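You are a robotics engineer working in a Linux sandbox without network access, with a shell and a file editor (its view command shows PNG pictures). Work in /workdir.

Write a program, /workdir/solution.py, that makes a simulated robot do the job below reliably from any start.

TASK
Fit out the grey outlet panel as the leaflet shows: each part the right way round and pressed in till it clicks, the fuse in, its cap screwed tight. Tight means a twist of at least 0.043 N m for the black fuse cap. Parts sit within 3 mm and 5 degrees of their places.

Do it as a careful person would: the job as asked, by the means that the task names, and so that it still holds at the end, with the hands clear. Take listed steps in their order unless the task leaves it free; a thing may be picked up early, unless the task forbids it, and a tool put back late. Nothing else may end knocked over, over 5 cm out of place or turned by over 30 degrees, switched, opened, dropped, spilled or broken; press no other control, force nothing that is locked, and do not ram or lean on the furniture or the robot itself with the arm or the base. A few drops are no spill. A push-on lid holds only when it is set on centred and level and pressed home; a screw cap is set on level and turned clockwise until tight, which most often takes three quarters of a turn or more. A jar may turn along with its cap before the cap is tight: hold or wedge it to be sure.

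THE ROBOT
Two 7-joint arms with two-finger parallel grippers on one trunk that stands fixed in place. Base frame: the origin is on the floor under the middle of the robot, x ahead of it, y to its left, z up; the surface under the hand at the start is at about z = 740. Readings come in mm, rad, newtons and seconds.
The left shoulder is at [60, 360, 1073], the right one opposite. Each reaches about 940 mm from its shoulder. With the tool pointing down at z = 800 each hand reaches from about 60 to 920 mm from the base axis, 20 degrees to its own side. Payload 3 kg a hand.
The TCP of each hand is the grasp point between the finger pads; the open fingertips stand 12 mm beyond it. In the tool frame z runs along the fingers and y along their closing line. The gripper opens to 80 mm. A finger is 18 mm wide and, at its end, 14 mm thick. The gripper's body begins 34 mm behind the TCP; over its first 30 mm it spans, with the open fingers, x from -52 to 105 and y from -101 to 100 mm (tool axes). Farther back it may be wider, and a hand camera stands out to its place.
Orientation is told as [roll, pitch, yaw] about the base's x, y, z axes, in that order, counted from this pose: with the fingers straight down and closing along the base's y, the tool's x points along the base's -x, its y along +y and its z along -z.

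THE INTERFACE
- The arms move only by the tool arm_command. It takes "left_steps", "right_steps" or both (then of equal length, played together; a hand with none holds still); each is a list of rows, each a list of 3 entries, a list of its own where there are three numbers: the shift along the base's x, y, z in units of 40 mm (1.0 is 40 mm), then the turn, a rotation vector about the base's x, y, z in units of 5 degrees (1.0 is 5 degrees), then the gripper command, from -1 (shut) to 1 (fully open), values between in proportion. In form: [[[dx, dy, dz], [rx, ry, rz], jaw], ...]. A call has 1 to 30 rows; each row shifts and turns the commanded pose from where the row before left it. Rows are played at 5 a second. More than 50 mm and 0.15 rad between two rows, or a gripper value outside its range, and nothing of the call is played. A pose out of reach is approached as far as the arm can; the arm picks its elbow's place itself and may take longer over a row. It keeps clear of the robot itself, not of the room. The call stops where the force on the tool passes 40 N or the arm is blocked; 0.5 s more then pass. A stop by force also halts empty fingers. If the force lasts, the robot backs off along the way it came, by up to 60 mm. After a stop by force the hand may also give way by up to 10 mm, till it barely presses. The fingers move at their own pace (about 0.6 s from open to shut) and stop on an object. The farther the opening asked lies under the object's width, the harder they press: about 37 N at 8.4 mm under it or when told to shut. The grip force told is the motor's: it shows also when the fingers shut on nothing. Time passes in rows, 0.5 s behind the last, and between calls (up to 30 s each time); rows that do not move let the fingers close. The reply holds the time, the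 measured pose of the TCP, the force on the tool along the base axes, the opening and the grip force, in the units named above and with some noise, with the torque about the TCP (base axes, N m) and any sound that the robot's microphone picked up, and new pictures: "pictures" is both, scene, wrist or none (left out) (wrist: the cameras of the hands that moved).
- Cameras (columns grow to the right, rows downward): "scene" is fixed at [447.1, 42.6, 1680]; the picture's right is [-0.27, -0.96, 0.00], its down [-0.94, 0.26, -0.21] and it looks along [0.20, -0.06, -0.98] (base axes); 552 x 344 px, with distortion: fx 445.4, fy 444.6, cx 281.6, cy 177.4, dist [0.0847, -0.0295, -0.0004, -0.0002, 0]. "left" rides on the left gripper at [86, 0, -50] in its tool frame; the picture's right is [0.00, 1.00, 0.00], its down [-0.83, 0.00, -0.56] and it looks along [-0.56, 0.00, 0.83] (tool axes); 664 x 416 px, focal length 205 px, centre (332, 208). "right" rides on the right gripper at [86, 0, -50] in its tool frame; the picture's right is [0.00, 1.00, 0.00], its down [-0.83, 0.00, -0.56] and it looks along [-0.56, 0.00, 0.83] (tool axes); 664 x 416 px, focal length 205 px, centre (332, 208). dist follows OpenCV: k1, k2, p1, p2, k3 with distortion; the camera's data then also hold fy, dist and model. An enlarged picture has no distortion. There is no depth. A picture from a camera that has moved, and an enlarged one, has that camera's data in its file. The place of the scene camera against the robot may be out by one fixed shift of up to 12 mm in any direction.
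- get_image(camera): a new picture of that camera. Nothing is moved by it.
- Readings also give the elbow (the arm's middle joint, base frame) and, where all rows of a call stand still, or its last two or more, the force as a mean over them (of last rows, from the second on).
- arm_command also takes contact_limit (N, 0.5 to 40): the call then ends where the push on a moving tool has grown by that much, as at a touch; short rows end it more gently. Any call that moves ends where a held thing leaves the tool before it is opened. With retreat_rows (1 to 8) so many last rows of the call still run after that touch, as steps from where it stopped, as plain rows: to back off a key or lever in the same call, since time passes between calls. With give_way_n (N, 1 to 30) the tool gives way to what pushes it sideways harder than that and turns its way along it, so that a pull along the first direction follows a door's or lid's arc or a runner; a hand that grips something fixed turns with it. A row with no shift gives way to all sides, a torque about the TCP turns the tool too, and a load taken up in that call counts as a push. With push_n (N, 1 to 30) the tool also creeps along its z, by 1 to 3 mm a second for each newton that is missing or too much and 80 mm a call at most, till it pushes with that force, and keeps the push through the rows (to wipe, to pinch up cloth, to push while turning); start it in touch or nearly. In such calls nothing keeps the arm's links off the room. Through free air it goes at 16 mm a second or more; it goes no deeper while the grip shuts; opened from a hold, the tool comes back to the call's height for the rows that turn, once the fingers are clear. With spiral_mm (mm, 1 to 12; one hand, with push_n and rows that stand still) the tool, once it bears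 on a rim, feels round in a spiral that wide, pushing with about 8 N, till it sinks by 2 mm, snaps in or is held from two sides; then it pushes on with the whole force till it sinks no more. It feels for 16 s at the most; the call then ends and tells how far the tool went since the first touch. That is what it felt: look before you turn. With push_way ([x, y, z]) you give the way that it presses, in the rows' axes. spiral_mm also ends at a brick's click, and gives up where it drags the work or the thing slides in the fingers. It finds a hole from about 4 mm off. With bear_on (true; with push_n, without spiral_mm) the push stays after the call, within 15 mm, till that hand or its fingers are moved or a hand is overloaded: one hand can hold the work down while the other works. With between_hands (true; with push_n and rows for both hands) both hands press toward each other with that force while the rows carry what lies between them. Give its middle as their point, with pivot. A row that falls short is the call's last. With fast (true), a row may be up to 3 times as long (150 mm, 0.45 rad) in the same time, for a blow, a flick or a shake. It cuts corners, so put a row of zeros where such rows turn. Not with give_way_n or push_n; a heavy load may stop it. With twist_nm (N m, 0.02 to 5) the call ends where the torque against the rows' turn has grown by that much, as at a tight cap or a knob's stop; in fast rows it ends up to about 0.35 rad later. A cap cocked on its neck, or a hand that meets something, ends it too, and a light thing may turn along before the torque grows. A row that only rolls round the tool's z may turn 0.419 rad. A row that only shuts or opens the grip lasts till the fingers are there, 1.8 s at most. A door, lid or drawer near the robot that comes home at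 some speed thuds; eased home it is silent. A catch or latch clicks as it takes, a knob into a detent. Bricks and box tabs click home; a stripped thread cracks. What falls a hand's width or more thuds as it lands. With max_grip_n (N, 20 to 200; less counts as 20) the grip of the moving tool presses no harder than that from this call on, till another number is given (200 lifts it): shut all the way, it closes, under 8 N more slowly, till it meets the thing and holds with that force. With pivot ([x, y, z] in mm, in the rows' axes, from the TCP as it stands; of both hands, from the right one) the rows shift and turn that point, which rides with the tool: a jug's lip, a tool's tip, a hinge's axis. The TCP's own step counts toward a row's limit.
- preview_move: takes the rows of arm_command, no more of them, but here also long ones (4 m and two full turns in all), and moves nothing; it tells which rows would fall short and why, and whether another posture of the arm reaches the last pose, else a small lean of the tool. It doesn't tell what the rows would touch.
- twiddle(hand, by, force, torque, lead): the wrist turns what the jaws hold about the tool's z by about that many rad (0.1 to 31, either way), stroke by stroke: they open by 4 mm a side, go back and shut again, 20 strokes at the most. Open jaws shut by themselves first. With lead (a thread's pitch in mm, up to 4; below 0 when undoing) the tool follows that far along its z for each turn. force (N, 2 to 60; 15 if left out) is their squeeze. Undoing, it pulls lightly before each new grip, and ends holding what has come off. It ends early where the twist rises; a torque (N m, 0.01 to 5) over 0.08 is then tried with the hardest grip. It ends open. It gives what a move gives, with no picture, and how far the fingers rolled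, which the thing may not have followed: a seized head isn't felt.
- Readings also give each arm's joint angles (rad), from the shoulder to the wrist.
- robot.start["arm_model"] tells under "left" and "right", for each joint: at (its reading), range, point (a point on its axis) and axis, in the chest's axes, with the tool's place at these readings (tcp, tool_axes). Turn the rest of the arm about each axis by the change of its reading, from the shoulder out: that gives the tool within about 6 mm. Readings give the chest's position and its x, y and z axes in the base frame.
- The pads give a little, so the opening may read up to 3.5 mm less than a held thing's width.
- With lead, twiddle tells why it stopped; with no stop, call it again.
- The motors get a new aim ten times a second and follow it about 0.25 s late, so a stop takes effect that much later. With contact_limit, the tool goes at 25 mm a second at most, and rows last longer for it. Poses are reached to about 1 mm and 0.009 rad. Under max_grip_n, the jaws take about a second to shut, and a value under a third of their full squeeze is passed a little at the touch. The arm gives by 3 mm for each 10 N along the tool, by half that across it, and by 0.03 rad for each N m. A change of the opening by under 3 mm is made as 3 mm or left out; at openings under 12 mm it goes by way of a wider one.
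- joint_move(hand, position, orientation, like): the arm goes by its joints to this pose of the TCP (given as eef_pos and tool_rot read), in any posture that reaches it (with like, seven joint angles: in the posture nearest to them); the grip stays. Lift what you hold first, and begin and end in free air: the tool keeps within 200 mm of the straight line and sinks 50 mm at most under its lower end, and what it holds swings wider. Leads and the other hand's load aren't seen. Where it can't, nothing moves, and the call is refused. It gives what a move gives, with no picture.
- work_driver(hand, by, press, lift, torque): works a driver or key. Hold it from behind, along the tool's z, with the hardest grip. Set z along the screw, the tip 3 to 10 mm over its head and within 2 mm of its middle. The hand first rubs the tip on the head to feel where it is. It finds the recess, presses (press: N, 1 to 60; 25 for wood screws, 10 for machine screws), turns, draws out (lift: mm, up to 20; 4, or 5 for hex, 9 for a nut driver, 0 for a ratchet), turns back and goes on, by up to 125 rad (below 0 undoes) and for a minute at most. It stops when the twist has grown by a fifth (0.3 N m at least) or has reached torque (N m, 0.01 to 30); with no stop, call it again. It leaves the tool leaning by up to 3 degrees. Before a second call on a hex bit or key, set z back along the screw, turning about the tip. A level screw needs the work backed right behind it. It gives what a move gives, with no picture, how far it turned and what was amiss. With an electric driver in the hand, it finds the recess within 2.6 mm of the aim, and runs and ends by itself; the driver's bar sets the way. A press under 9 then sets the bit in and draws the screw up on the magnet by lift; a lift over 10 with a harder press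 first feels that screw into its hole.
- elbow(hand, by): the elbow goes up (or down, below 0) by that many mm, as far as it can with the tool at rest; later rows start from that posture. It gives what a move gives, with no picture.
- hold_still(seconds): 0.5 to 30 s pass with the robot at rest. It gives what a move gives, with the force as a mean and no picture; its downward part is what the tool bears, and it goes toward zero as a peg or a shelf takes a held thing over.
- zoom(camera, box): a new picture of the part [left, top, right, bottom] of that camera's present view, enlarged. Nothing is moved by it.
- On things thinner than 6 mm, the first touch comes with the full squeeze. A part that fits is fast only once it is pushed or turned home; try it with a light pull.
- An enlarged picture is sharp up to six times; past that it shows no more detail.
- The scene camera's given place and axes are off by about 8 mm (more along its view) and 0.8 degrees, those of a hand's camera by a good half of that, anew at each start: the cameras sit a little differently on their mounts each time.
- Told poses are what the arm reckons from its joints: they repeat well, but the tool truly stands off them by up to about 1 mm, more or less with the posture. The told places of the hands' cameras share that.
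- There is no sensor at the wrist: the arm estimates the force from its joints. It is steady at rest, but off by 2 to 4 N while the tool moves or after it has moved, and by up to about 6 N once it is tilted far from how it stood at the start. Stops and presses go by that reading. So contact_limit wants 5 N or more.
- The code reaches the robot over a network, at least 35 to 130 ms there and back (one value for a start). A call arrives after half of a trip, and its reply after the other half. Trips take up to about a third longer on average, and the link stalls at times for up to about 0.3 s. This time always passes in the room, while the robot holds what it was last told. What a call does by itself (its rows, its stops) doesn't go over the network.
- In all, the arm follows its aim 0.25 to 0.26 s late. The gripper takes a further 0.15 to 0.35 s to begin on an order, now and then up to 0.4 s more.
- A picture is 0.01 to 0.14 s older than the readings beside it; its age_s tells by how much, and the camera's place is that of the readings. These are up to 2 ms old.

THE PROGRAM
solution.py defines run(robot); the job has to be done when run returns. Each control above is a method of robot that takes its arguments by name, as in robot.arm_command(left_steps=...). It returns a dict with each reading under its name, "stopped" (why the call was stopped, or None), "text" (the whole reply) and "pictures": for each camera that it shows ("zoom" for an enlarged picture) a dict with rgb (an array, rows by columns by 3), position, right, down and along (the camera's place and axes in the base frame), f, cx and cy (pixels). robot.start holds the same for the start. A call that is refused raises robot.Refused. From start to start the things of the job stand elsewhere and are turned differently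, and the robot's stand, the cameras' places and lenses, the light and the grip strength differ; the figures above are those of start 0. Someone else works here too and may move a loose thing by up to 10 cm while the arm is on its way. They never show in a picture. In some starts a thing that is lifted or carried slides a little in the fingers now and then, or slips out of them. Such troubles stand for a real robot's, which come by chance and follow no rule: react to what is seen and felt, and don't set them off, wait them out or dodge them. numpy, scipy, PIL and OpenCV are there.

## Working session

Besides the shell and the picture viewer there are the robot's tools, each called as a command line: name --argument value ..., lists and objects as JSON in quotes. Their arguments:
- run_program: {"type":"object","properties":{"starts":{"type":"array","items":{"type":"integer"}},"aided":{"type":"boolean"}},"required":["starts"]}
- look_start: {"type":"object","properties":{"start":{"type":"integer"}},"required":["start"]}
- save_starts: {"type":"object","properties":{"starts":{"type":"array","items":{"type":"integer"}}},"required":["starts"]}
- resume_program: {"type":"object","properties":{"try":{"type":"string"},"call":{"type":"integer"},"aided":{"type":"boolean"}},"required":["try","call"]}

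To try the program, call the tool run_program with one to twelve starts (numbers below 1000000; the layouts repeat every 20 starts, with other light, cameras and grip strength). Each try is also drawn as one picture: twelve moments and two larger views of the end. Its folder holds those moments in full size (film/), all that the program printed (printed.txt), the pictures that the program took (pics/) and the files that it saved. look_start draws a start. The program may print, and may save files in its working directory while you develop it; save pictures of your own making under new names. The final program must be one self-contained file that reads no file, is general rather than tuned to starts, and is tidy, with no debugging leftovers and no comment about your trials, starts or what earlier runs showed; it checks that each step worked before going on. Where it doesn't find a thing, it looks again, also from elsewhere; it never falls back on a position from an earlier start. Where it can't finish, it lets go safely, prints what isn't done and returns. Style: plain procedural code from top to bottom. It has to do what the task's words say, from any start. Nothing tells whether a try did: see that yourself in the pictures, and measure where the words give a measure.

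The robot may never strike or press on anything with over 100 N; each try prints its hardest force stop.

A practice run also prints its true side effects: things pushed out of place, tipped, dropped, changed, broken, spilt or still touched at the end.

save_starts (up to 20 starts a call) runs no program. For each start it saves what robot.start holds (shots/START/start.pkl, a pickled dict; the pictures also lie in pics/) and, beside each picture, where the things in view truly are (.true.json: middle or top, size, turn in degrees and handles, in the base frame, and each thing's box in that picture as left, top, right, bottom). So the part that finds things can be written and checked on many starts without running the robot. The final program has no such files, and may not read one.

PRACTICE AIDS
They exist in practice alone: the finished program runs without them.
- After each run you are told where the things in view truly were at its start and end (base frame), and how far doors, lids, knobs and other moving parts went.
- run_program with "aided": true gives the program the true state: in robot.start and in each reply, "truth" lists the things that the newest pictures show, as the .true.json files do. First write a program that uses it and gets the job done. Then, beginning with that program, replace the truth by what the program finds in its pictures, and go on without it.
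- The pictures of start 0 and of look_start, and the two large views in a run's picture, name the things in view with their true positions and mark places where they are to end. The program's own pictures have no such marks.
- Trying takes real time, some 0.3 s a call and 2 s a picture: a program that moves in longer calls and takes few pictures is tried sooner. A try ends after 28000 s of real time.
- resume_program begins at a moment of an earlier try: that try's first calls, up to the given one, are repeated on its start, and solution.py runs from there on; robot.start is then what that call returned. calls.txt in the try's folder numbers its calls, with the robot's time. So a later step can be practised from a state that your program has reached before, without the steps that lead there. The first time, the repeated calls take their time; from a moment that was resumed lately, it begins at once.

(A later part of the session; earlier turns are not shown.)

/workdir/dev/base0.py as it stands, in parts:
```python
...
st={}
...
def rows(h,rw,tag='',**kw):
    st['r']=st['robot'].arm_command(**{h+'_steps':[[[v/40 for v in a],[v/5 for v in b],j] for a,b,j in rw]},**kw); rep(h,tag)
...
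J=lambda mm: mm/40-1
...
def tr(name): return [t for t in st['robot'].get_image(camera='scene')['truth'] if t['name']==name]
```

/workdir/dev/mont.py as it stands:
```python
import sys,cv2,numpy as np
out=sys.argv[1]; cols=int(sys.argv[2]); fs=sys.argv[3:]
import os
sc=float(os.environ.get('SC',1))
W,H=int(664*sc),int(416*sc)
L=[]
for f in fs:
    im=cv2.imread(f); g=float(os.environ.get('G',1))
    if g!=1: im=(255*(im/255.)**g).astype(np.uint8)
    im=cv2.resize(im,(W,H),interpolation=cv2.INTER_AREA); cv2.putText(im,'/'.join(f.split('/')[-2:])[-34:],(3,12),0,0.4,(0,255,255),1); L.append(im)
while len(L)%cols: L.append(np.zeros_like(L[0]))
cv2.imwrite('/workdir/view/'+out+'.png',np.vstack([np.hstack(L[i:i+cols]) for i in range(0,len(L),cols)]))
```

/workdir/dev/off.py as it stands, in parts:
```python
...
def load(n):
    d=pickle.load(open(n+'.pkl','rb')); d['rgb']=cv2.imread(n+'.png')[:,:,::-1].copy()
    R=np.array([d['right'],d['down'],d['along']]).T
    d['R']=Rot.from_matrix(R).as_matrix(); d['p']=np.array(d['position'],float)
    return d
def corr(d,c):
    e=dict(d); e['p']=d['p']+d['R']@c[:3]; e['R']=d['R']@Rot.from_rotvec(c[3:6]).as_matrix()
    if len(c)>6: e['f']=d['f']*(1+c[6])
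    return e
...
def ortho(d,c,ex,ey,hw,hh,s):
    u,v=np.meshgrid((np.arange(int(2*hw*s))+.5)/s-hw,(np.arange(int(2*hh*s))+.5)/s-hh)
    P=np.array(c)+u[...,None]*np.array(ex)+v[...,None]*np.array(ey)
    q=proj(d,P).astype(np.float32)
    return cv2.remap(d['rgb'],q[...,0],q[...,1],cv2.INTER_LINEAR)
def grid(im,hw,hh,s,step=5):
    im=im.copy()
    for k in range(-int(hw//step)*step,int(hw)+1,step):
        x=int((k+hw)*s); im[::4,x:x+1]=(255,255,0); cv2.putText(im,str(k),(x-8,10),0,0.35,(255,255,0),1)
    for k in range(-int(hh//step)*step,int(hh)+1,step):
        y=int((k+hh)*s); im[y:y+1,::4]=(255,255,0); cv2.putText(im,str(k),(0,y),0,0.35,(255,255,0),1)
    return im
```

resume_program --try "008_start0" --call 69 --aided true

```text
start 0: the program ran to its end; ended at 255 s after 27 calls; force stops 0; side effects: none; picture: runs/009_start0/film.png
truly, at the start (base frame, mm): white cartridge fuse middle [675.0, -212.0, 760.0], turned 90.0 degrees; black mains outlet middle [746.0, 94.0, 752.0], turned -151.0 degrees; black mains outlet middle [655.0, 258.0, 752.0], turned -176.0 degrees; grey usb module middle [764.0, 216.0, 752.0], turned -34.0 degrees; red rocker middle [760.0, -9.0, 754.0], turned -92.0 degrees; black fuse socket middle [482.0, -7.0, 749.0], turned 156.0 degrees; black fuse cap middle [629.0, -116.0, 748.0], turned 112.0 degrees; grey outlet panel middle [630.0, 30.0, 775.0], turned -90.0 degrees
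truly, at the end (base frame, mm): white cartridge fuse middle [609.0, -20.0, 776.0], turned 88.0 degrees; black mains outlet middle [746.0, 94.0, 752.0], turned -151.0 degrees; black mains outlet middle [655.0, 258.0, 752.0], turned -176.0 degrees; grey usb module middle [764.0, 216.0, 752.0], turned -34.0 degrees; red rocker middle [760.0, -9.0, 754.0], turned -92.0 degrees; black fuse socket middle [609.0, -19.0, 768.0], turned 4.0 degrees; black fuse cap middle [609.0, -19.0, 788.0], turned 114.0 degrees; grey outlet panel middle [630.0, 30.0, 775.0], turned -90.0 degrees; leaflet middle [914.0, 47.0, 873.0], turned -87.0 degrees
2, -2.6, 4.8] [-0.16, 0.01, -0.04] []
    cap [610.0, -19.0, 790.0] 22.0 1 {'foot_top_z': [782.0, 799.0]}
tw 113.8 [609.0, -18.7, 801.0] [-0.3, 0.6, -82.3] open 26.8 0.1 F [0.1, -0.1, -1.6] [0.02, 0.05, 0.12] ['fingers rolled: 3.002', 'strokes: 3']
    cap [609.0, -19.0, 790.0] -155.0 0 {'foot_top_z': [782.0, 799.0]}
['fingers rolled: 3.002', 'strokes: 3']
tw 137.6 [608.5, -18.8, 800.8] [0.0, 0.7, -74.7] open 27.8 0.1 F [0.7, 1.2, -1.5] [-0.04, 0.18, -0.14] ['fingers rolled: 3.002', 'strokes: 3']
    cap [609.0, -19.0, 790.0] 32.0 0 {'foot_top_z': [781.0, 798.0]}
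['fingers rolled: 3.002', 'strokes: 3']
tw 161.1 [608.2, -19.4, 800.2] [0.5, 0.7, -67.0] open 27.8 0.1 F [0.2, 1.6, -2.4] [0.03, 0.04, 0.05] ['fingers rolled: 3.002', 'strokes: 3']
    cap [609.0, -19.0, 789.0] -140.0 0 {'foot_top_z': [781.0, 798.0]}
['fingers rolled: 3.002', 'strokes: 3']
tw 184.8 [608.6, -19.8, 800.0] [0.5, 0.6, -58.9] open 27.7 0.1 F [1.5, 1.9, -2.5] [-0.24, 0.19, 0.0] ['fingers rolled: 3.002', 'strokes: 3']
    cap [609.0, -19.0, 789.0] 48.0 0 {'foot_top_z': [780.0, 797.0]}
['fingers rolled: 3.002', 'strokes: 3']
tw 208.1 [608.0, -19.9, 799.9] [1.1, 0.2, -51.3] open 26.8 0.0 F [-0.4, 0.4, -1.7] [0.17, 0.12, -0.07] ['fingers rolled: 3.002', 'strokes: 3']
    cap [609.0, -19.0, 788.0] -123.0 0 {'foot_top_z': [780.0, 797.0]}
['fingers rolled: 3.002', 'strokes: 3']
tw 231.0 [608.3, -19.5, 799.7] [0.9, -0.9, 12.7] open 26.9 0.1 F [0.8, 1.6, -1.4] [-0.09, 0.14, 0.06] ['fingers rolled: 1.344', 'strokes: 3', 'stopped: the twist at the wrist rose to the torque asked for']
    cap [609.0, -19.0, 788.0] 119.0 0 {'foot_top_z': [779.0, 796.0]}
['fingers rolled: 1.344', 'strokes: 3', 'stopped: the twist at the wrist rose to the torque asked for']
tw 243.0 [608.4, -19.3, 799.7] [0.9, -0.9, 9.1] open 28.0 0.0 F [0.5, 0.9, -1.6] [-0.04, 0.08, -0.13] ['fingers rolled: 0.035', 'strokes: 2', 'stopped: the twist at the wrist rose to the torque asked for']
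    cap [609.0, -19.0, 788.0] 114.0 0 {'foot_top_z': [779.0, 796.0]}
['fingers rolled: 0.035', 'strokes: 2', 'stopped: the twist at the wrist rose to the torque asked for']
tw 254.9 [608.2, -19.1, 799.6] [1.0, -0.9, 5.6] open 27.8 0.0 F [0.7, 1.8, -1.1] [-0.01, 0.29, -0.06] ['fingers rolled: 0.035', 'strokes: 2', 'stopped: the twist at the wrist rose to the torque asked for']
    cap [609.0, -19.0, 788.0] 114.0 0 {'foot_top_z': [779.0, 796.0]}
['fingers rolled: 0.035', 'strokes: 2', 'stopped: the twist at the wrist rose to the torque asked for']
```

```bash
cd /workdir/runs/009*; pwd; cut -c1-420 printed.txt;  SC=0.6 G=0.8 python3 /workdir/dev/mont.py m 3 a?.png
```

```text
/workdir/runs/009_start0
spiral 85.5 [610.4, -18.7, 801.4] [-0.4, 0.4, -0.2] open 16.4 35.7 F [0.1, 3.1, -0.8] [-0.29, -0.09, 0.16] ['the right tool went since the first touch: [1.7, 0.2, -3.9]', 'stopped in row 2 (right hand): it sank and bears again, or is held from two sides; the commanded pose is now t']
    cap [609.0, -19.0, 791.0] 112.0 0 {'foot_top_z': [782.0, 799.0]}
turn 87.3 [610.1, -19.4, 801.2] [-0.4, 0.2, -30.0] open 16.4 36.8 F [-2.6, -0.9, 1.5] [-0.1, -0.02, 0.19] []
    cap [609.0, -19.0, 791.0] 82.0 0 {'foot_top_z': [782.0, 799.0]}
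turn 89.0 [609.7, -19.9, 801.2] [-0.5, 0.1, -60.2] open 16.4 36.5 F [-5.5, -2.8, 4.4] [-0.08, -0.1, 0.15] []
    cap [609.0, -19.0, 791.0] 52.0 0 {'foot_top_z': [782.0, 799.0]}
turn 90.7 [609.4, -20.0, 801.3] [-0.6, 0.0, -90.1] open 16.4 37.0 F [-8.2, -2.6, 4.8] [-0.16, 0.01, -0.04] []
    cap [610.0, -19.0, 790.0] 22.0 1 {'foot_top_z': [782.0, 799.0]}
tw 113.8 [609.0, -18.7, 801.0] [-0.3, 0.6, -82.3] open 26.8 0.1 F [0.1, -0.1, -1.6] [0.02, 0.05, 0.12] ['fingers rolled: 3.002', 'strokes: 3']
    cap [609.0, -19.0, 790.0] -155.0 0 {'foot_top_z': [782.0, 799.0]}
['fingers rolled: 3.002', 'strokes: 3']
tw 137.6 [608.5, -18.8, 800.8] [0.0, 0.7, -74.7] open 27.8 0.1 F [0.7, 1.2, -1.5] [-0.04, 0.18, -0.14] ['fingers rolled: 3.002', 'strokes: 3']
    cap [609.0, -19.0, 790.0] 32.0 0 {'foot_top_z': [781.0, 798.0]}
['fingers rolled: 3.002', 'strokes: 3']
tw 161.1 [608.2, -19.4, 800.2] [0.5, 0.7, -67.0] open 27.8 0.1 F [0.2, 1.6, -2.4] [0.03, 0.04, 0.05] ['fingers rolled: 3.002', 'strokes: 3']
    cap [609.0, -19.0, 789.0] -140.0 0 {'foot_top_z': [781.0, 798.0]}
['fingers rolled: 3.002', 'strokes: 3']
tw 184.8 [608.6, -19.8, 800.0] [0.5, 0.6, -58.9] open 27.7 0.1 F [1.5, 1.9, -2.5] [-0.24, 0.19, 0.0] ['fingers rolled: 3.002', 'strokes: 3']
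    cap [609.0, -19.0, 789.0] 48.0 0 {'foot_top_z': [780.0, 797.0]}
['fingers rolled: 3.002', 'strokes: 3']
tw 208.1 [608.0, -19.9, 799.9] [1.1, 0.2, -51.3] open 26.8 0.0 F [-0.4, 0.4, -1.7] [0.17, 0.12, -0.07] ['fingers rolled: 3.002', 'strokes: 3']
    cap [609.0, -19.0, 788.0] -123.0 0 {'foot_top_z': [780.0, 797.0]}
['fingers rolled: 3.002', 'strokes: 3']
tw 231.0 [608.3, -19.5, 799.7] [0.9, -0.9, 12.7] open 26.9 0.1 F [0.8, 1.6, -1.4] [-0.09, 0.14, 0.06] ['fingers rolled: 1.344', 'strokes: 3', 'stopped: the twist at the wrist rose to the torque asked for']
    cap [609.0, -19.0, 788.0] 119.0 0 {'foot_top_z': [779.0, 796.0]}
['fingers rolled: 1.344', 'strokes: 3', 'stopped: the twist at the wrist rose to the torque asked for']
tw 243.0 [608.4, -19.3, 799.7] [0.9, -0.9, 9.1] open 28.0 0.0 F [0.5, 0.9, -1.6] [-0.04, 0.08, -0.13] ['fingers rolled: 0.035', 'strokes: 2', 'stopped: the twist at the wrist rose to the torque asked for']
    cap [609.0, -19.0, 788.0] 114.0 0 {'foot_top_z': [779.0, 796.0]}
['fingers rolled: 0.035', 'strokes: 2', 'stopped: the twist at the wrist rose to the torque asked for']
tw 254.9 [608.2, -19.1, 799.6] [1.0, -0.9, 5.6] open 27.8 0.0 F [0.7, 1.8, -1.1] [-0.01, 0.29, -0.06] ['fingers rolled: 0.035', 'strokes: 2', 'stopped: the twist at the wrist rose to the torque asked for']
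    cap [609.0, -19.0, 788.0] 114.0 0 {'foot_top_z': [779.0, 796.0]}
['fingers rolled: 0.035', 'strokes: 2', 'stopped: the twist at the wrist rose to the torque asked for']
```

View /workdir/view/m.png

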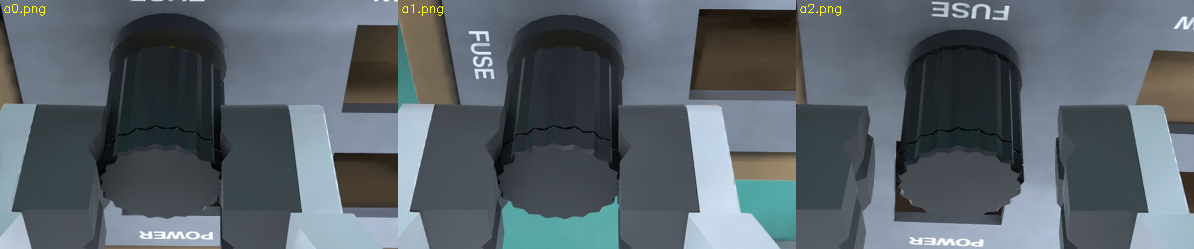

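```bash
cd /workdir; grep -n twiddle runs/009_start0/calls.txt; cat dev/base0.py > solution.py; cat >> solution.py <<'EOF'
def cap():
    t=tr('black fuse cap')[0]; s=tr('black fuse socket')[0]; print('    cap',t['centre'],t['yaw'],t['tilt'],'sock',s['yaw'],'panel',tr('grey outlet panel')[0]['yaw'])
def run(robot):
    st['r']=robot.start; st['robot']=robot
    h='right'
    rows(h,[(Z,[0,0,6],J(28))]*10,'back')
    rows(h,[(Z,Z,-1)],'shut'); cap()
    rows(h,[(Z,[0,0,-5],-1)]*10,'turn'); cap()
    for i in range(30):
        rows(h,[(Z,[0,0,-1],-1)]*3+[(Z,Z,-1)]*3,'turn'); print('    cap',tr('black fuse cap')[0]['yaw'])
    cap()
EOF
```

```text
80:80 113.8 s twiddle
82:82 137.6 s twiddle
84:84 161.1 s twiddle
86:86 184.8 s twiddle
88:88 208.1 s twiddle
90:90 231.0 s twiddle
92:92 243.0 s twiddle
94:94 254.9 s twiddle
```

resume_program --try "009_start0" --call 88 --aided true

```text
start 0: the program ran to its end; ended at 272 s after 72 calls; force stops 0; side effects: op cap is still touched; picture: runs/010_start0/film.png
truly, at the start (base frame, mm): white cartridge fuse middle [675.0, -212.0, 760.0], turned 90.0 degrees; black mains outlet middle [746.0, 94.0, 752.0], turned -151.0 degrees; black mains outlet middle [655.0, 258.0, 752.0], turned -176.0 degrees; grey usb module middle [764.0, 216.0, 752.0], turned -34.0 degrees; red rocker middle [760.0, -9.0, 754.0], turned -92.0 degrees; black fuse socket middle [482.0, -7.0, 749.0], turned 156.0 degrees; black fuse cap middle [629.0, -116.0, 748.0], turned 112.0 degrees; grey outlet panel middle [630.0, 30.0, 775.0], turned -90.0 degrees
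truly, at the end (base frame, mm): black mains outlet middle [746.0, 94.0, 752.0], turned -151.0 degrees; black mains outlet middle [655.0, 258.0, 752.0], turned -176.0 degrees; grey usb module middle [764.0, 216.0, 752.0], turned -34.0 degrees; red rocker middle [760.0, -9.0, 754.0], turned -92.0 degrees; black fuse socket middle [609.0, -19.0, 768.0], turned 4.0 degrees; black fuse cap middle [609.0, -19.0, 788.0], turned 111.0 degrees; grey outlet panel middle [630.0, 30.0, 776.0], turned -90.0 degrees; leaflet middle [914.0, 47.0, 873.0], turned -87.0 degrees
.3, -19.4, 799.7] [1.2, 0.3, -74.2] open 16.9 37.5 F [-0.3, 1.5, -2.3] [-0.21, -0.05, -0.02] []
    cap 154.0
turn 237.6 [608.3, -19.4, 799.7] [1.2, 0.3, -77.3] open 16.9 36.8 F [0.5, 0.5, -2.5] [-0.08, -0.01, 0.03] []
    cap 150.0
turn 239.5 [608.3, -19.4, 799.7] [1.2, 0.3, -80.2] open 16.9 36.8 F [0.1, 2.0, -3.1] [-0.09, -0.03, -0.06] []
    cap 148.0
turn 241.3 [608.3, -19.3, 799.7] [1.2, 0.3, -83.4] open 16.9 36.9 F [0.3, 1.0, -3.6] [-0.05, 0.02, -0.02] []
    cap 144.0
turn 243.2 [608.3, -19.3, 799.7] [1.2, 0.3, -86.5] open 16.9 36.7 F [-0.1, 1.0, -2.6] [-0.04, 0.07, 0.02] []
    cap 141.0
turn 245.1 [608.4, -19.3, 799.7] [1.2, 0.3, -89.2] open 16.9 36.7 F [0.6, 1.5, -1.5] [-0.05, 0.09, 0.05] []
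    cap 139.0
turn 246.9 [608.4, -19.3, 799.7] [1.2, 0.3, -92.4] open 16.9 37.0 F [0.4, 1.0, -1.1] [0.0, 0.09, 0.0] []
    cap 135.0
turn 248.8 [608.4, -19.3, 799.7] [1.2, 0.3, -95.4] open 16.9 37.4 F [-1.1, 0.6, -1.3] [0.0, -0.07, 0.03] []
    cap 132.0
turn 250.7 [608.4, -19.3, 799.7] [1.2, 0.3, -98.3] open 16.9 37.0 F [0.8, 0.7, -1.0] [0.03, 0.08, 0.06] []
    cap 130.0
turn 252.6 [608.5, -19.3, 799.7] [1.2, 0.3, -101.3] open 16.9 36.8 F [0.9, 0.8, -1.6] [-0.03, 0.22, -0.04] []
    cap 126.0
turn 254.4 [608.5, -19.2, 799.7] [1.2, 0.3, -104.4] open 16.9 37.3 F [1.5, 1.3, -1.3] [-0.01, 0.08, 0.01] []
    cap 123.0
turn 256.3 [608.5, -19.2, 799.7] [1.2, 0.3, -107.3] open 16.9 37.1 F [0.2, 1.7, -0.9] [-0.16, 0.05, 0.22] []
    cap 120.0
turn 258.2 [608.6, -19.1, 799.6] [1.2, 0.3, -110.2] open 16.9 36.8 F [-0.2, 2.1, 0.2] [-0.1, 0.17, 0.03] []
    cap 118.0
turn 260.0 [608.6, -19.1, 799.6] [1.1, 0.3, -113.3] open 16.9 37.6 F [-0.2, -0.2, -1.8] [0.14, -0.05, 0.2] []
    cap 114.0
turn 261.9 [608.6, -19.1, 799.6] [1.1, 0.3, -116.2] open 16.9 37.3 F [-0.5, 0.9, -1.6] [-0.09, -0.07, 0.05] []
    cap 112.0
turn 263.8 [608.6, -19.1, 799.6] [1.0, 0.2, -119.2] open 16.8 37.2 F [-1.7, 0.8, -3.8] [0.25, -0.06, 0.26] []
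    cap 111.0
turn 265.6 [608.7, -19.0, 799.5] [0.8, 0.1, -121.8] open 16.8 36.8 F [-0.2, 1.6, -1.4] [0.0, 0.06, 0.25] []
    cap 111.0
turn 267.5 [608.5, -19.1, 799.7] [0.9, 0.2, -125.2] open 16.7 37.2 F [0.5, 1.9, -2.1] [0.09, 0.03, 0.03] []
    cap 111.0
turn 269.4 [608.5, -19.1, 799.9] [0.8, 0.3, -125.7] open 16.6 37.1 F [1.9, 2.9, -1.7] [0.04, 0.01, 0.14] []
    cap 111.0
turn 271.2 [608.4, -19.1, 799.9] [0.9, 0.3, -125.8] open 16.6 36.9 F [3.5, 2.1, -1.7] [0.02, -0.04, 0.14] []
    cap 111.0
    cap [609.0, -19.0, 788.0] 111.0 1 sock 4.0 panel -90.0
```

```bash
cd /workdir/runs/010*; pwd; paste - - < <(tail -n +2 printed.txt) | cut -c1-220
```

```text
/workdir/runs/010_start0
shut 211.9 [608.2, -19.2, 799.8] [1.1, 0.3, 8.6] open 16.9 37.2 F [1.9, 1.5, -2.6] [-0.17, 0.23, -0.07] []	    cap [609.0, -19.0, 788.0] -124.0 0 sock 4.0 panel -90.0
turn 214.8 [608.2, -19.4, 799.8] [1.2, 0.2, -41.3] open 16.9 37.4 F [0.3, 1.3, -3.3] [-0.05, 0.06, 0.24] []	    cap [609.0, -19.0, 788.0] -174.0 0 sock 4.0 panel -90.0
turn 216.8 [608.2, -19.4, 799.8] [1.2, 0.2, -44.4] open 16.9 36.6 F [-0.6, 1.1, -2.9] [-0.1, 0.06, 0.08] []	    cap -177.0
turn 218.7 [608.2, -19.4, 799.8] [1.2, 0.2, -47.2] open 16.9 36.7 F [0.1, 1.0, -2.2] [0.04, -0.09, 0.0] []	    cap -179.0
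turn 220.6 [608.2, -19.4, 799.8] [1.2, 0.2, -50.5] open 16.9 37.5 F [0.6, 1.1, -1.9] [0.08, -0.03, 0.05] []	    cap 177.0
turn 222.5 [608.2, -19.4, 799.8] [1.0, 0.1, -53.5] open 16.9 37.4 F [-0.6, 0.7, -1.5] [0.01, -0.04, 0.04] []	    cap 174.0
turn 224.3 [608.2, -19.4, 799.7] [1.1, 0.2, -56.3] open 16.9 37.1 F [-0.9, 0.0, -2.2] [0.01, 0.04, -0.06] []	    cap 172.0
turn 226.2 [608.2, -19.4, 799.7] [1.2, 0.2, -59.4] open 16.9 36.4 F [0.5, 0.7, -2.6] [0.01, 0.09, 0.07] []	    cap 168.0
turn 228.1 [608.3, -19.4, 799.7] [1.2, 0.2, -62.2] open 16.9 37.0 F [0.5, 0.7, -2.4] [0.02, 0.13, -0.1] []	    cap 166.0
turn 230.0 [608.3, -19.4, 799.7] [1.2, 0.2, -65.6] open 16.9 37.2 F [-0.9, 0.7, -2.7] [0.02, -0.11, -0.03] []	    cap 162.0
turn 231.9 [608.3, -19.4, 799.7] [1.2, 0.3, -68.3] open 16.9 36.9 F [-0.7, 2.1, -2.1] [-0.12, 0.04, 0.12] []	    cap 159.0
turn 233.7 [608.3, -19.4, 799.7] [1.2, 0.3, -71.3] open 16.9 36.9 F [0.3, 1.0, -2.9] [-0.05, 0.1, -0.01] []	    cap 156.0
turn 235.7 [608.3, -19.4, 799.7] [1.2, 0.3, -74.2] open 16.9 37.5 F [-0.3, 1.5, -2.3] [-0.21, -0.05, -0.02] []	    cap 154.0
turn 237.6 [608.3, -19.4, 799.7] [1.2, 0.3, -77.3] open 16.9 36.8 F [0.5, 0.5, -2.5] [-0.08, -0.01, 0.03] []	    cap 150.0
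turn 239.5 [608.3, -19.4, 799.7] [1.2, 0.3, -80.2] open 16.9 36.8 F [0.1, 2.0, -3.1] [-0.09, -0.03, -0.06] []	    cap 148.0
turn 241.3 [608.3, -19.3, 799.7] [1.2, 0.3, -83.4] open 16.9 36.9 F [0.3, 1.0, -3.6] [-0.05, 0.02, -0.02] []	    cap 144.0
turn 243.2 [608.3, -19.3, 799.7] [1.2, 0.3, -86.5] open 16.9 36.7 F [-0.1, 1.0, -2.6] [-0.04, 0.07, 0.02] []	    cap 141.0
turn 245.1 [608.4, -19.3, 799.7] [1.2, 0.3, -89.2] open 16.9 36.7 F [0.6, 1.5, -1.5] [-0.05, 0.09, 0.05] []	    cap 139.0
turn 246.9 [608.4, -19.3, 799.7] [1.2, 0.3, -92.4] open 16.9 37.0 F [0.4, 1.0, -1.1] [0.0, 0.09, 0.0] []	    cap 135.0
turn 248.8 [608.4, -19.3, 799.7] [1.2, 0.3, -95.4] open 16.9 37.4 F [-1.1, 0.6, -1.3] [0.0, -0.07, 0.03] []	    cap 132.0
turn 250.7 [608.4, -19.3, 799.7] [1.2, 0.3, -98.3] open 16.9 37.0 F [0.8, 0.7, -1.0] [0.03, 0.08, 0.06] []	    cap 130.0
turn 252.6 [608.5, -19.3, 799.7] [1.2, 0.3, -101.3] open 16.9 36.8 F [0.9, 0.8, -1.6] [-0.03, 0.22, -0.04] []	    cap 126.0
turn 254.4 [608.5, -19.2, 799.7] [1.2, 0.3, -104.4] open 16.9 37.3 F [1.5, 1.3, -1.3] [-0.01, 0.08, 0.01] []	    cap 123.0
turn 256.3 [608.5, -19.2, 799.7] [1.2, 0.3, -107.3] open 16.9 37.1 F [0.2, 1.7, -0.9] [-0.16, 0.05, 0.22] []	    cap 120.0
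turn 258.2 [608.6, -19.1, 799.6] [1.2, 0.3, -110.2] open 16.9 36.8 F [-0.2, 2.1, 0.2] [-0.1, 0.17, 0.03] []	    cap 118.0
turn 260.0 [608.6, -19.1, 799.6] [1.1, 0.3, -113.3] open 16.9 37.6 F [-0.2, -0.2, -1.8] [0.14, -0.05, 0.2] []	    cap 114.0
turn 261.9 [608.6, -19.1, 799.6] [1.1, 0.3, -116.2] open 16.9 37.3 F [-0.5, 0.9, -1.6] [-0.09, -0.07, 0.05] []	    cap 112.0
turn 263.8 [608.6, -19.1, 799.6] [1.0, 0.2, -119.2] open 16.8 37.2 F [-1.7, 0.8, -3.8] [0.25, -0.06, 0.26] []	    cap 111.0
turn 265.6 [608.7, -19.0, 799.5] [0.8, 0.1, -121.8] open 16.8 36.8 F [-0.2, 1.6, -1.4] [0.0, 0.06, 0.25] []	    cap 111.0
turn 267.5 [608.5, -19.1, 799.7] [0.9, 0.2, -125.2] open 16.7 37.2 F [0.5, 1.9, -2.1] [0.09, 0.03, 0.03] []	    cap 111.0
turn 269.4 [608.5, -19.1, 799.9] [0.8, 0.3, -125.7] open 16.6 37.1 F [1.9, 2.9, -1.7] [0.04, 0.01, 0.14] []	    cap 111.0
turn 271.2 [608.4, -19.1, 799.9] [0.9, 0.3, -125.8] open 16.6 36.9 F [3.5, 2.1, -1.7] [0.02, -0.04, 0.14] []	    cap 111.0
    cap [609.0, -19.0, 788.0] 111.0 1 sock 4.0 panel -90.0	
```

```bash
cd /workdir; cat dev/base0.py > solution.py; cat >> solution.py <<'EOF'
def run(robot):
    st['r']=robot.start; st['robot']=robot
    h='right'
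    for tq in (0.02,0.02,0.03,0.03,0.043,0.043,0.06,0.06,0.075,0.075,0.1,0.1,0.15,0.2,0.3,0.5):
        st['r']=robot.twiddle(hand=h,by=2.5,force=15,torque=tq,lead=1.0); 
        print(tq,tr('black fuse cap')[0]['yaw'],tr('black fuse socket')[0]['yaw'],st['r']['time_s'],[l for l in st['r']['text'].split('\n') if not l.startswith(('left','right','chest','time_s'))])
EOF
```

```text
(no output)
```

resume_program --try "009_start0" --call 88 --aided true

```text
start 0: the program ran to its end; ended at 451 s after 48 calls; force stops 0; side effects: none; picture: runs/011_start0/film.png
truly, at the start (base frame, mm): white cartridge fuse middle [675.0, -212.0, 760.0], turned 90.0 degrees; black mains outlet middle [746.0, 94.0, 752.0], turned -151.0 degrees; black mains outlet middle [655.0, 258.0, 752.0], turned -176.0 degrees; grey usb module middle [764.0, 216.0, 752.0], turned -34.0 degrees; red rocker middle [760.0, -9.0, 754.0], turned -92.0 degrees; black fuse socket middle [482.0, -7.0, 749.0], turned 156.0 degrees; black fuse cap middle [629.0, -116.0, 748.0], turned 112.0 degrees; grey outlet panel middle [630.0, 30.0, 775.0], turned -90.0 degrees
truly, at the end (base frame, mm): black mains outlet middle [746.0, 94.0, 752.0], turned -151.0 degrees; black mains outlet middle [655.0, 258.0, 752.0], turned -176.0 degrees; grey usb module middle [764.0, 216.0, 752.0], turned -34.0 degrees; red rocker middle [760.0, -9.0, 754.0], turned -92.0 degrees; black fuse socket middle [609.0, -19.0, 768.0], turned 4.0 degrees; black fuse cap middle [609.0, -19.0, 788.0], turned 112.0 degrees; grey outlet panel middle [630.0, 30.0, 775.0], turned -90.0 degrees; leaflet middle [914.0, 47.0, 873.0], turned -87.0 degrees
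0.02 137.0 4.0 242.1 ['fingers rolled: 1.693', 'strokes: 4', 'stopped: the twist at the wrist rose to the torque asked for']
0.02 134.0 4.0 254.0 ['fingers rolled: 0.035', 'strokes: 2', 'stopped: the twist at the wrist rose to the torque asked for']
0.03 129.0 4.0 266.0 ['fingers rolled: 0.035', 'strokes: 2', 'stopped: the twist at the wrist rose to the torque asked for']
0.03 127.0 4.0 278.6 ['fingers rolled: 0.035', 'strokes: 2', 'stopped: the twist at the wrist rose to the torque asked for']
0.043 122.0 4.0 290.9 ['fingers rolled: 0.035', 'strokes: 2', 'stopped: the twist at the wrist rose to the torque asked for']
0.043 118.0 4.0 303.1 ['fingers rolled: 0.035', 'strokes: 2', 'stopped: the twist at the wrist rose to the torque asked for']
0.06 113.0 4.0 315.2 ['fingers rolled: 0.035', 'strokes: 2', 'stopped: the twist at the wrist rose to the torque asked for']
0.06 113.0 4.0 327.3 ['fingers rolled: 0.035', 'strokes: 2', 'stopped: the twist at the wrist rose to the torque asked for']
0.075 113.0 4.0 339.3 ['fingers rolled: 0.035', 'strokes: 2', 'stopped: the twist at the wrist rose to the torque asked for']
0.075 113.0 4.0 351.4 ['fingers rolled: 0.035', 'strokes: 2', 'stopped: the twist at the wrist rose to the torque asked for']
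0.1 115.0 4.0 363.6 ['fingers rolled: 0.035', 'strokes: 2', 'stopped: the twist at the wrist rose to the torque asked for']
0.1 114.0 4.0 381.9 ['fingers rolled: 0.035', 'strokes: 2', 'stopped: the twist at the wrist rose to the torque asked for']
0.15 113.0 4.0 401.9 ['fingers rolled: 0.035', 'strokes: 2', 'stopped: the twist at the wrist rose to the torque asked for']
0.2 114.0 4.0 416.1 ['fingers rolled: 0.524', 'strokes: 2', 'stopped: the twist at the wrist rose to the torque asked for']
0.3 112.0 4.0 433.4 ['fingers rolled: 2.496', 'strokes: 3']
0.5 112.0 4.0 450.7 ['fingers rolled: 2.496', 'strokes: 2']
```

```bash
cd /workdir/runs/011*; cut -c1-220 printed.txt
```

```text
0.02 137.0 4.0 242.1 ['fingers rolled: 1.693', 'strokes: 4', 'stopped: the twist at the wrist rose to the torque asked for']
0.02 134.0 4.0 254.0 ['fingers rolled: 0.035', 'strokes: 2', 'stopped: the twist at the wrist rose to the torque asked for']
0.03 129.0 4.0 266.0 ['fingers rolled: 0.035', 'strokes: 2', 'stopped: the twist at the wrist rose to the torque asked for']
0.03 127.0 4.0 278.6 ['fingers rolled: 0.035', 'strokes: 2', 'stopped: the twist at the wrist rose to the torque asked for']
0.043 122.0 4.0 290.9 ['fingers rolled: 0.035', 'strokes: 2', 'stopped: the twist at the wrist rose to the torque asked for']
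0.043 118.0 4.0 303.1 ['fingers rolled: 0.035', 'strokes: 2', 'stopped: the twist at the wrist rose to the torque asked for']
0.06 113.0 4.0 315.2 ['fingers rolled: 0.035', 'strokes: 2', 'stopped: the twist at the wrist rose to the torque asked for']
0.06 113.0 4.0 327.3 ['fingers rolled: 0.035', 'strokes: 2', 'stopped: the twist at the wrist rose to the torque asked for']
0.075 113.0 4.0 339.3 ['fingers rolled: 0.035', 'strokes: 2', 'stopped: the twist at the wrist rose to the torque asked for']
0.075 113.0 4.0 351.4 ['fingers rolled: 0.035', 'strokes: 2', 'stopped: the twist at the wrist rose to the torque asked for']
0.1 115.0 4.0 363.6 ['fingers rolled: 0.035', 'strokes: 2', 'stopped: the twist at the wrist rose to the torque asked for']
0.1 114.0 4.0 381.9 ['fingers rolled: 0.035', 'strokes: 2', 'stopped: the twist at the wrist rose to the torque asked for']
0.15 113.0 4.0 401.9 ['fingers rolled: 0.035', 'strokes: 2', 'stopped: the twist at the wrist rose to the torque asked for']
0.2 114.0 4.0 416.1 ['fingers rolled: 0.524', 'strokes: 2', 'stopped: the twist at the wrist rose to the torque asked for']
0.3 112.0 4.0 433.4 ['fingers rolled: 2.496', 'strokes: 3']
0.5 112.0 4.0 450.7 ['fingers rolled: 2.496', 'strokes: 2']
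```

```bash
cd /workdir; python3 - <<'EOF'
import sys; sys.path.insert(0,'dev')
from off import *
C=pickle.load(open('dev/cal0.pkl','rb'))
out=[]
def o(n,c,ex,ey,h='L',hw=60,hh=40,s=6,step=10):
    d=corr(load('runs/004_start0/'+n),C[h][:6]); c=np.array(c,float); c[2]+=C[h][9]-776
    im=ortho(d,c,ex,ey,hw,hh,s); im=(255*(im/255.)**.7).astype(np.uint8)
    out.append(grid(im,hw,hh,s,step))
o('block0',[674,-190,756],[0,-1,0],[-1,0,0],'R')
o('block1',[674,-190,756],[0,-1,0],[-1,0,0],'R')
o('block2',[674,-190,756],[0,-1,0],[-1,0,0],'R')
o('block1',[654,-190,756],[0,-1,0],[0,0,-1],'R')
o('Rp10',[629,29.6,778],[0,-1,0],[-1,0,0],'R',120,80,3,20)
o('Rp10',[629,29.6,743],[0,-1,0],[-1,0,0],'R',120,80,3,20)
o('Rp8',[629,29.6,778],[0,-1,0],[-1,0,0],'R',120,80,3,20)
o('Rp8',[629,29.6,743],[0,-1,0],[-1,0,0],'R',120,80,3,20)
cv2.imwrite('view/m.png',np.vstack([np.hstack(out[i:i+2]) for i in range(0,8,2)])[:,:,::-1])
EOF
```

```text
(no output)
```

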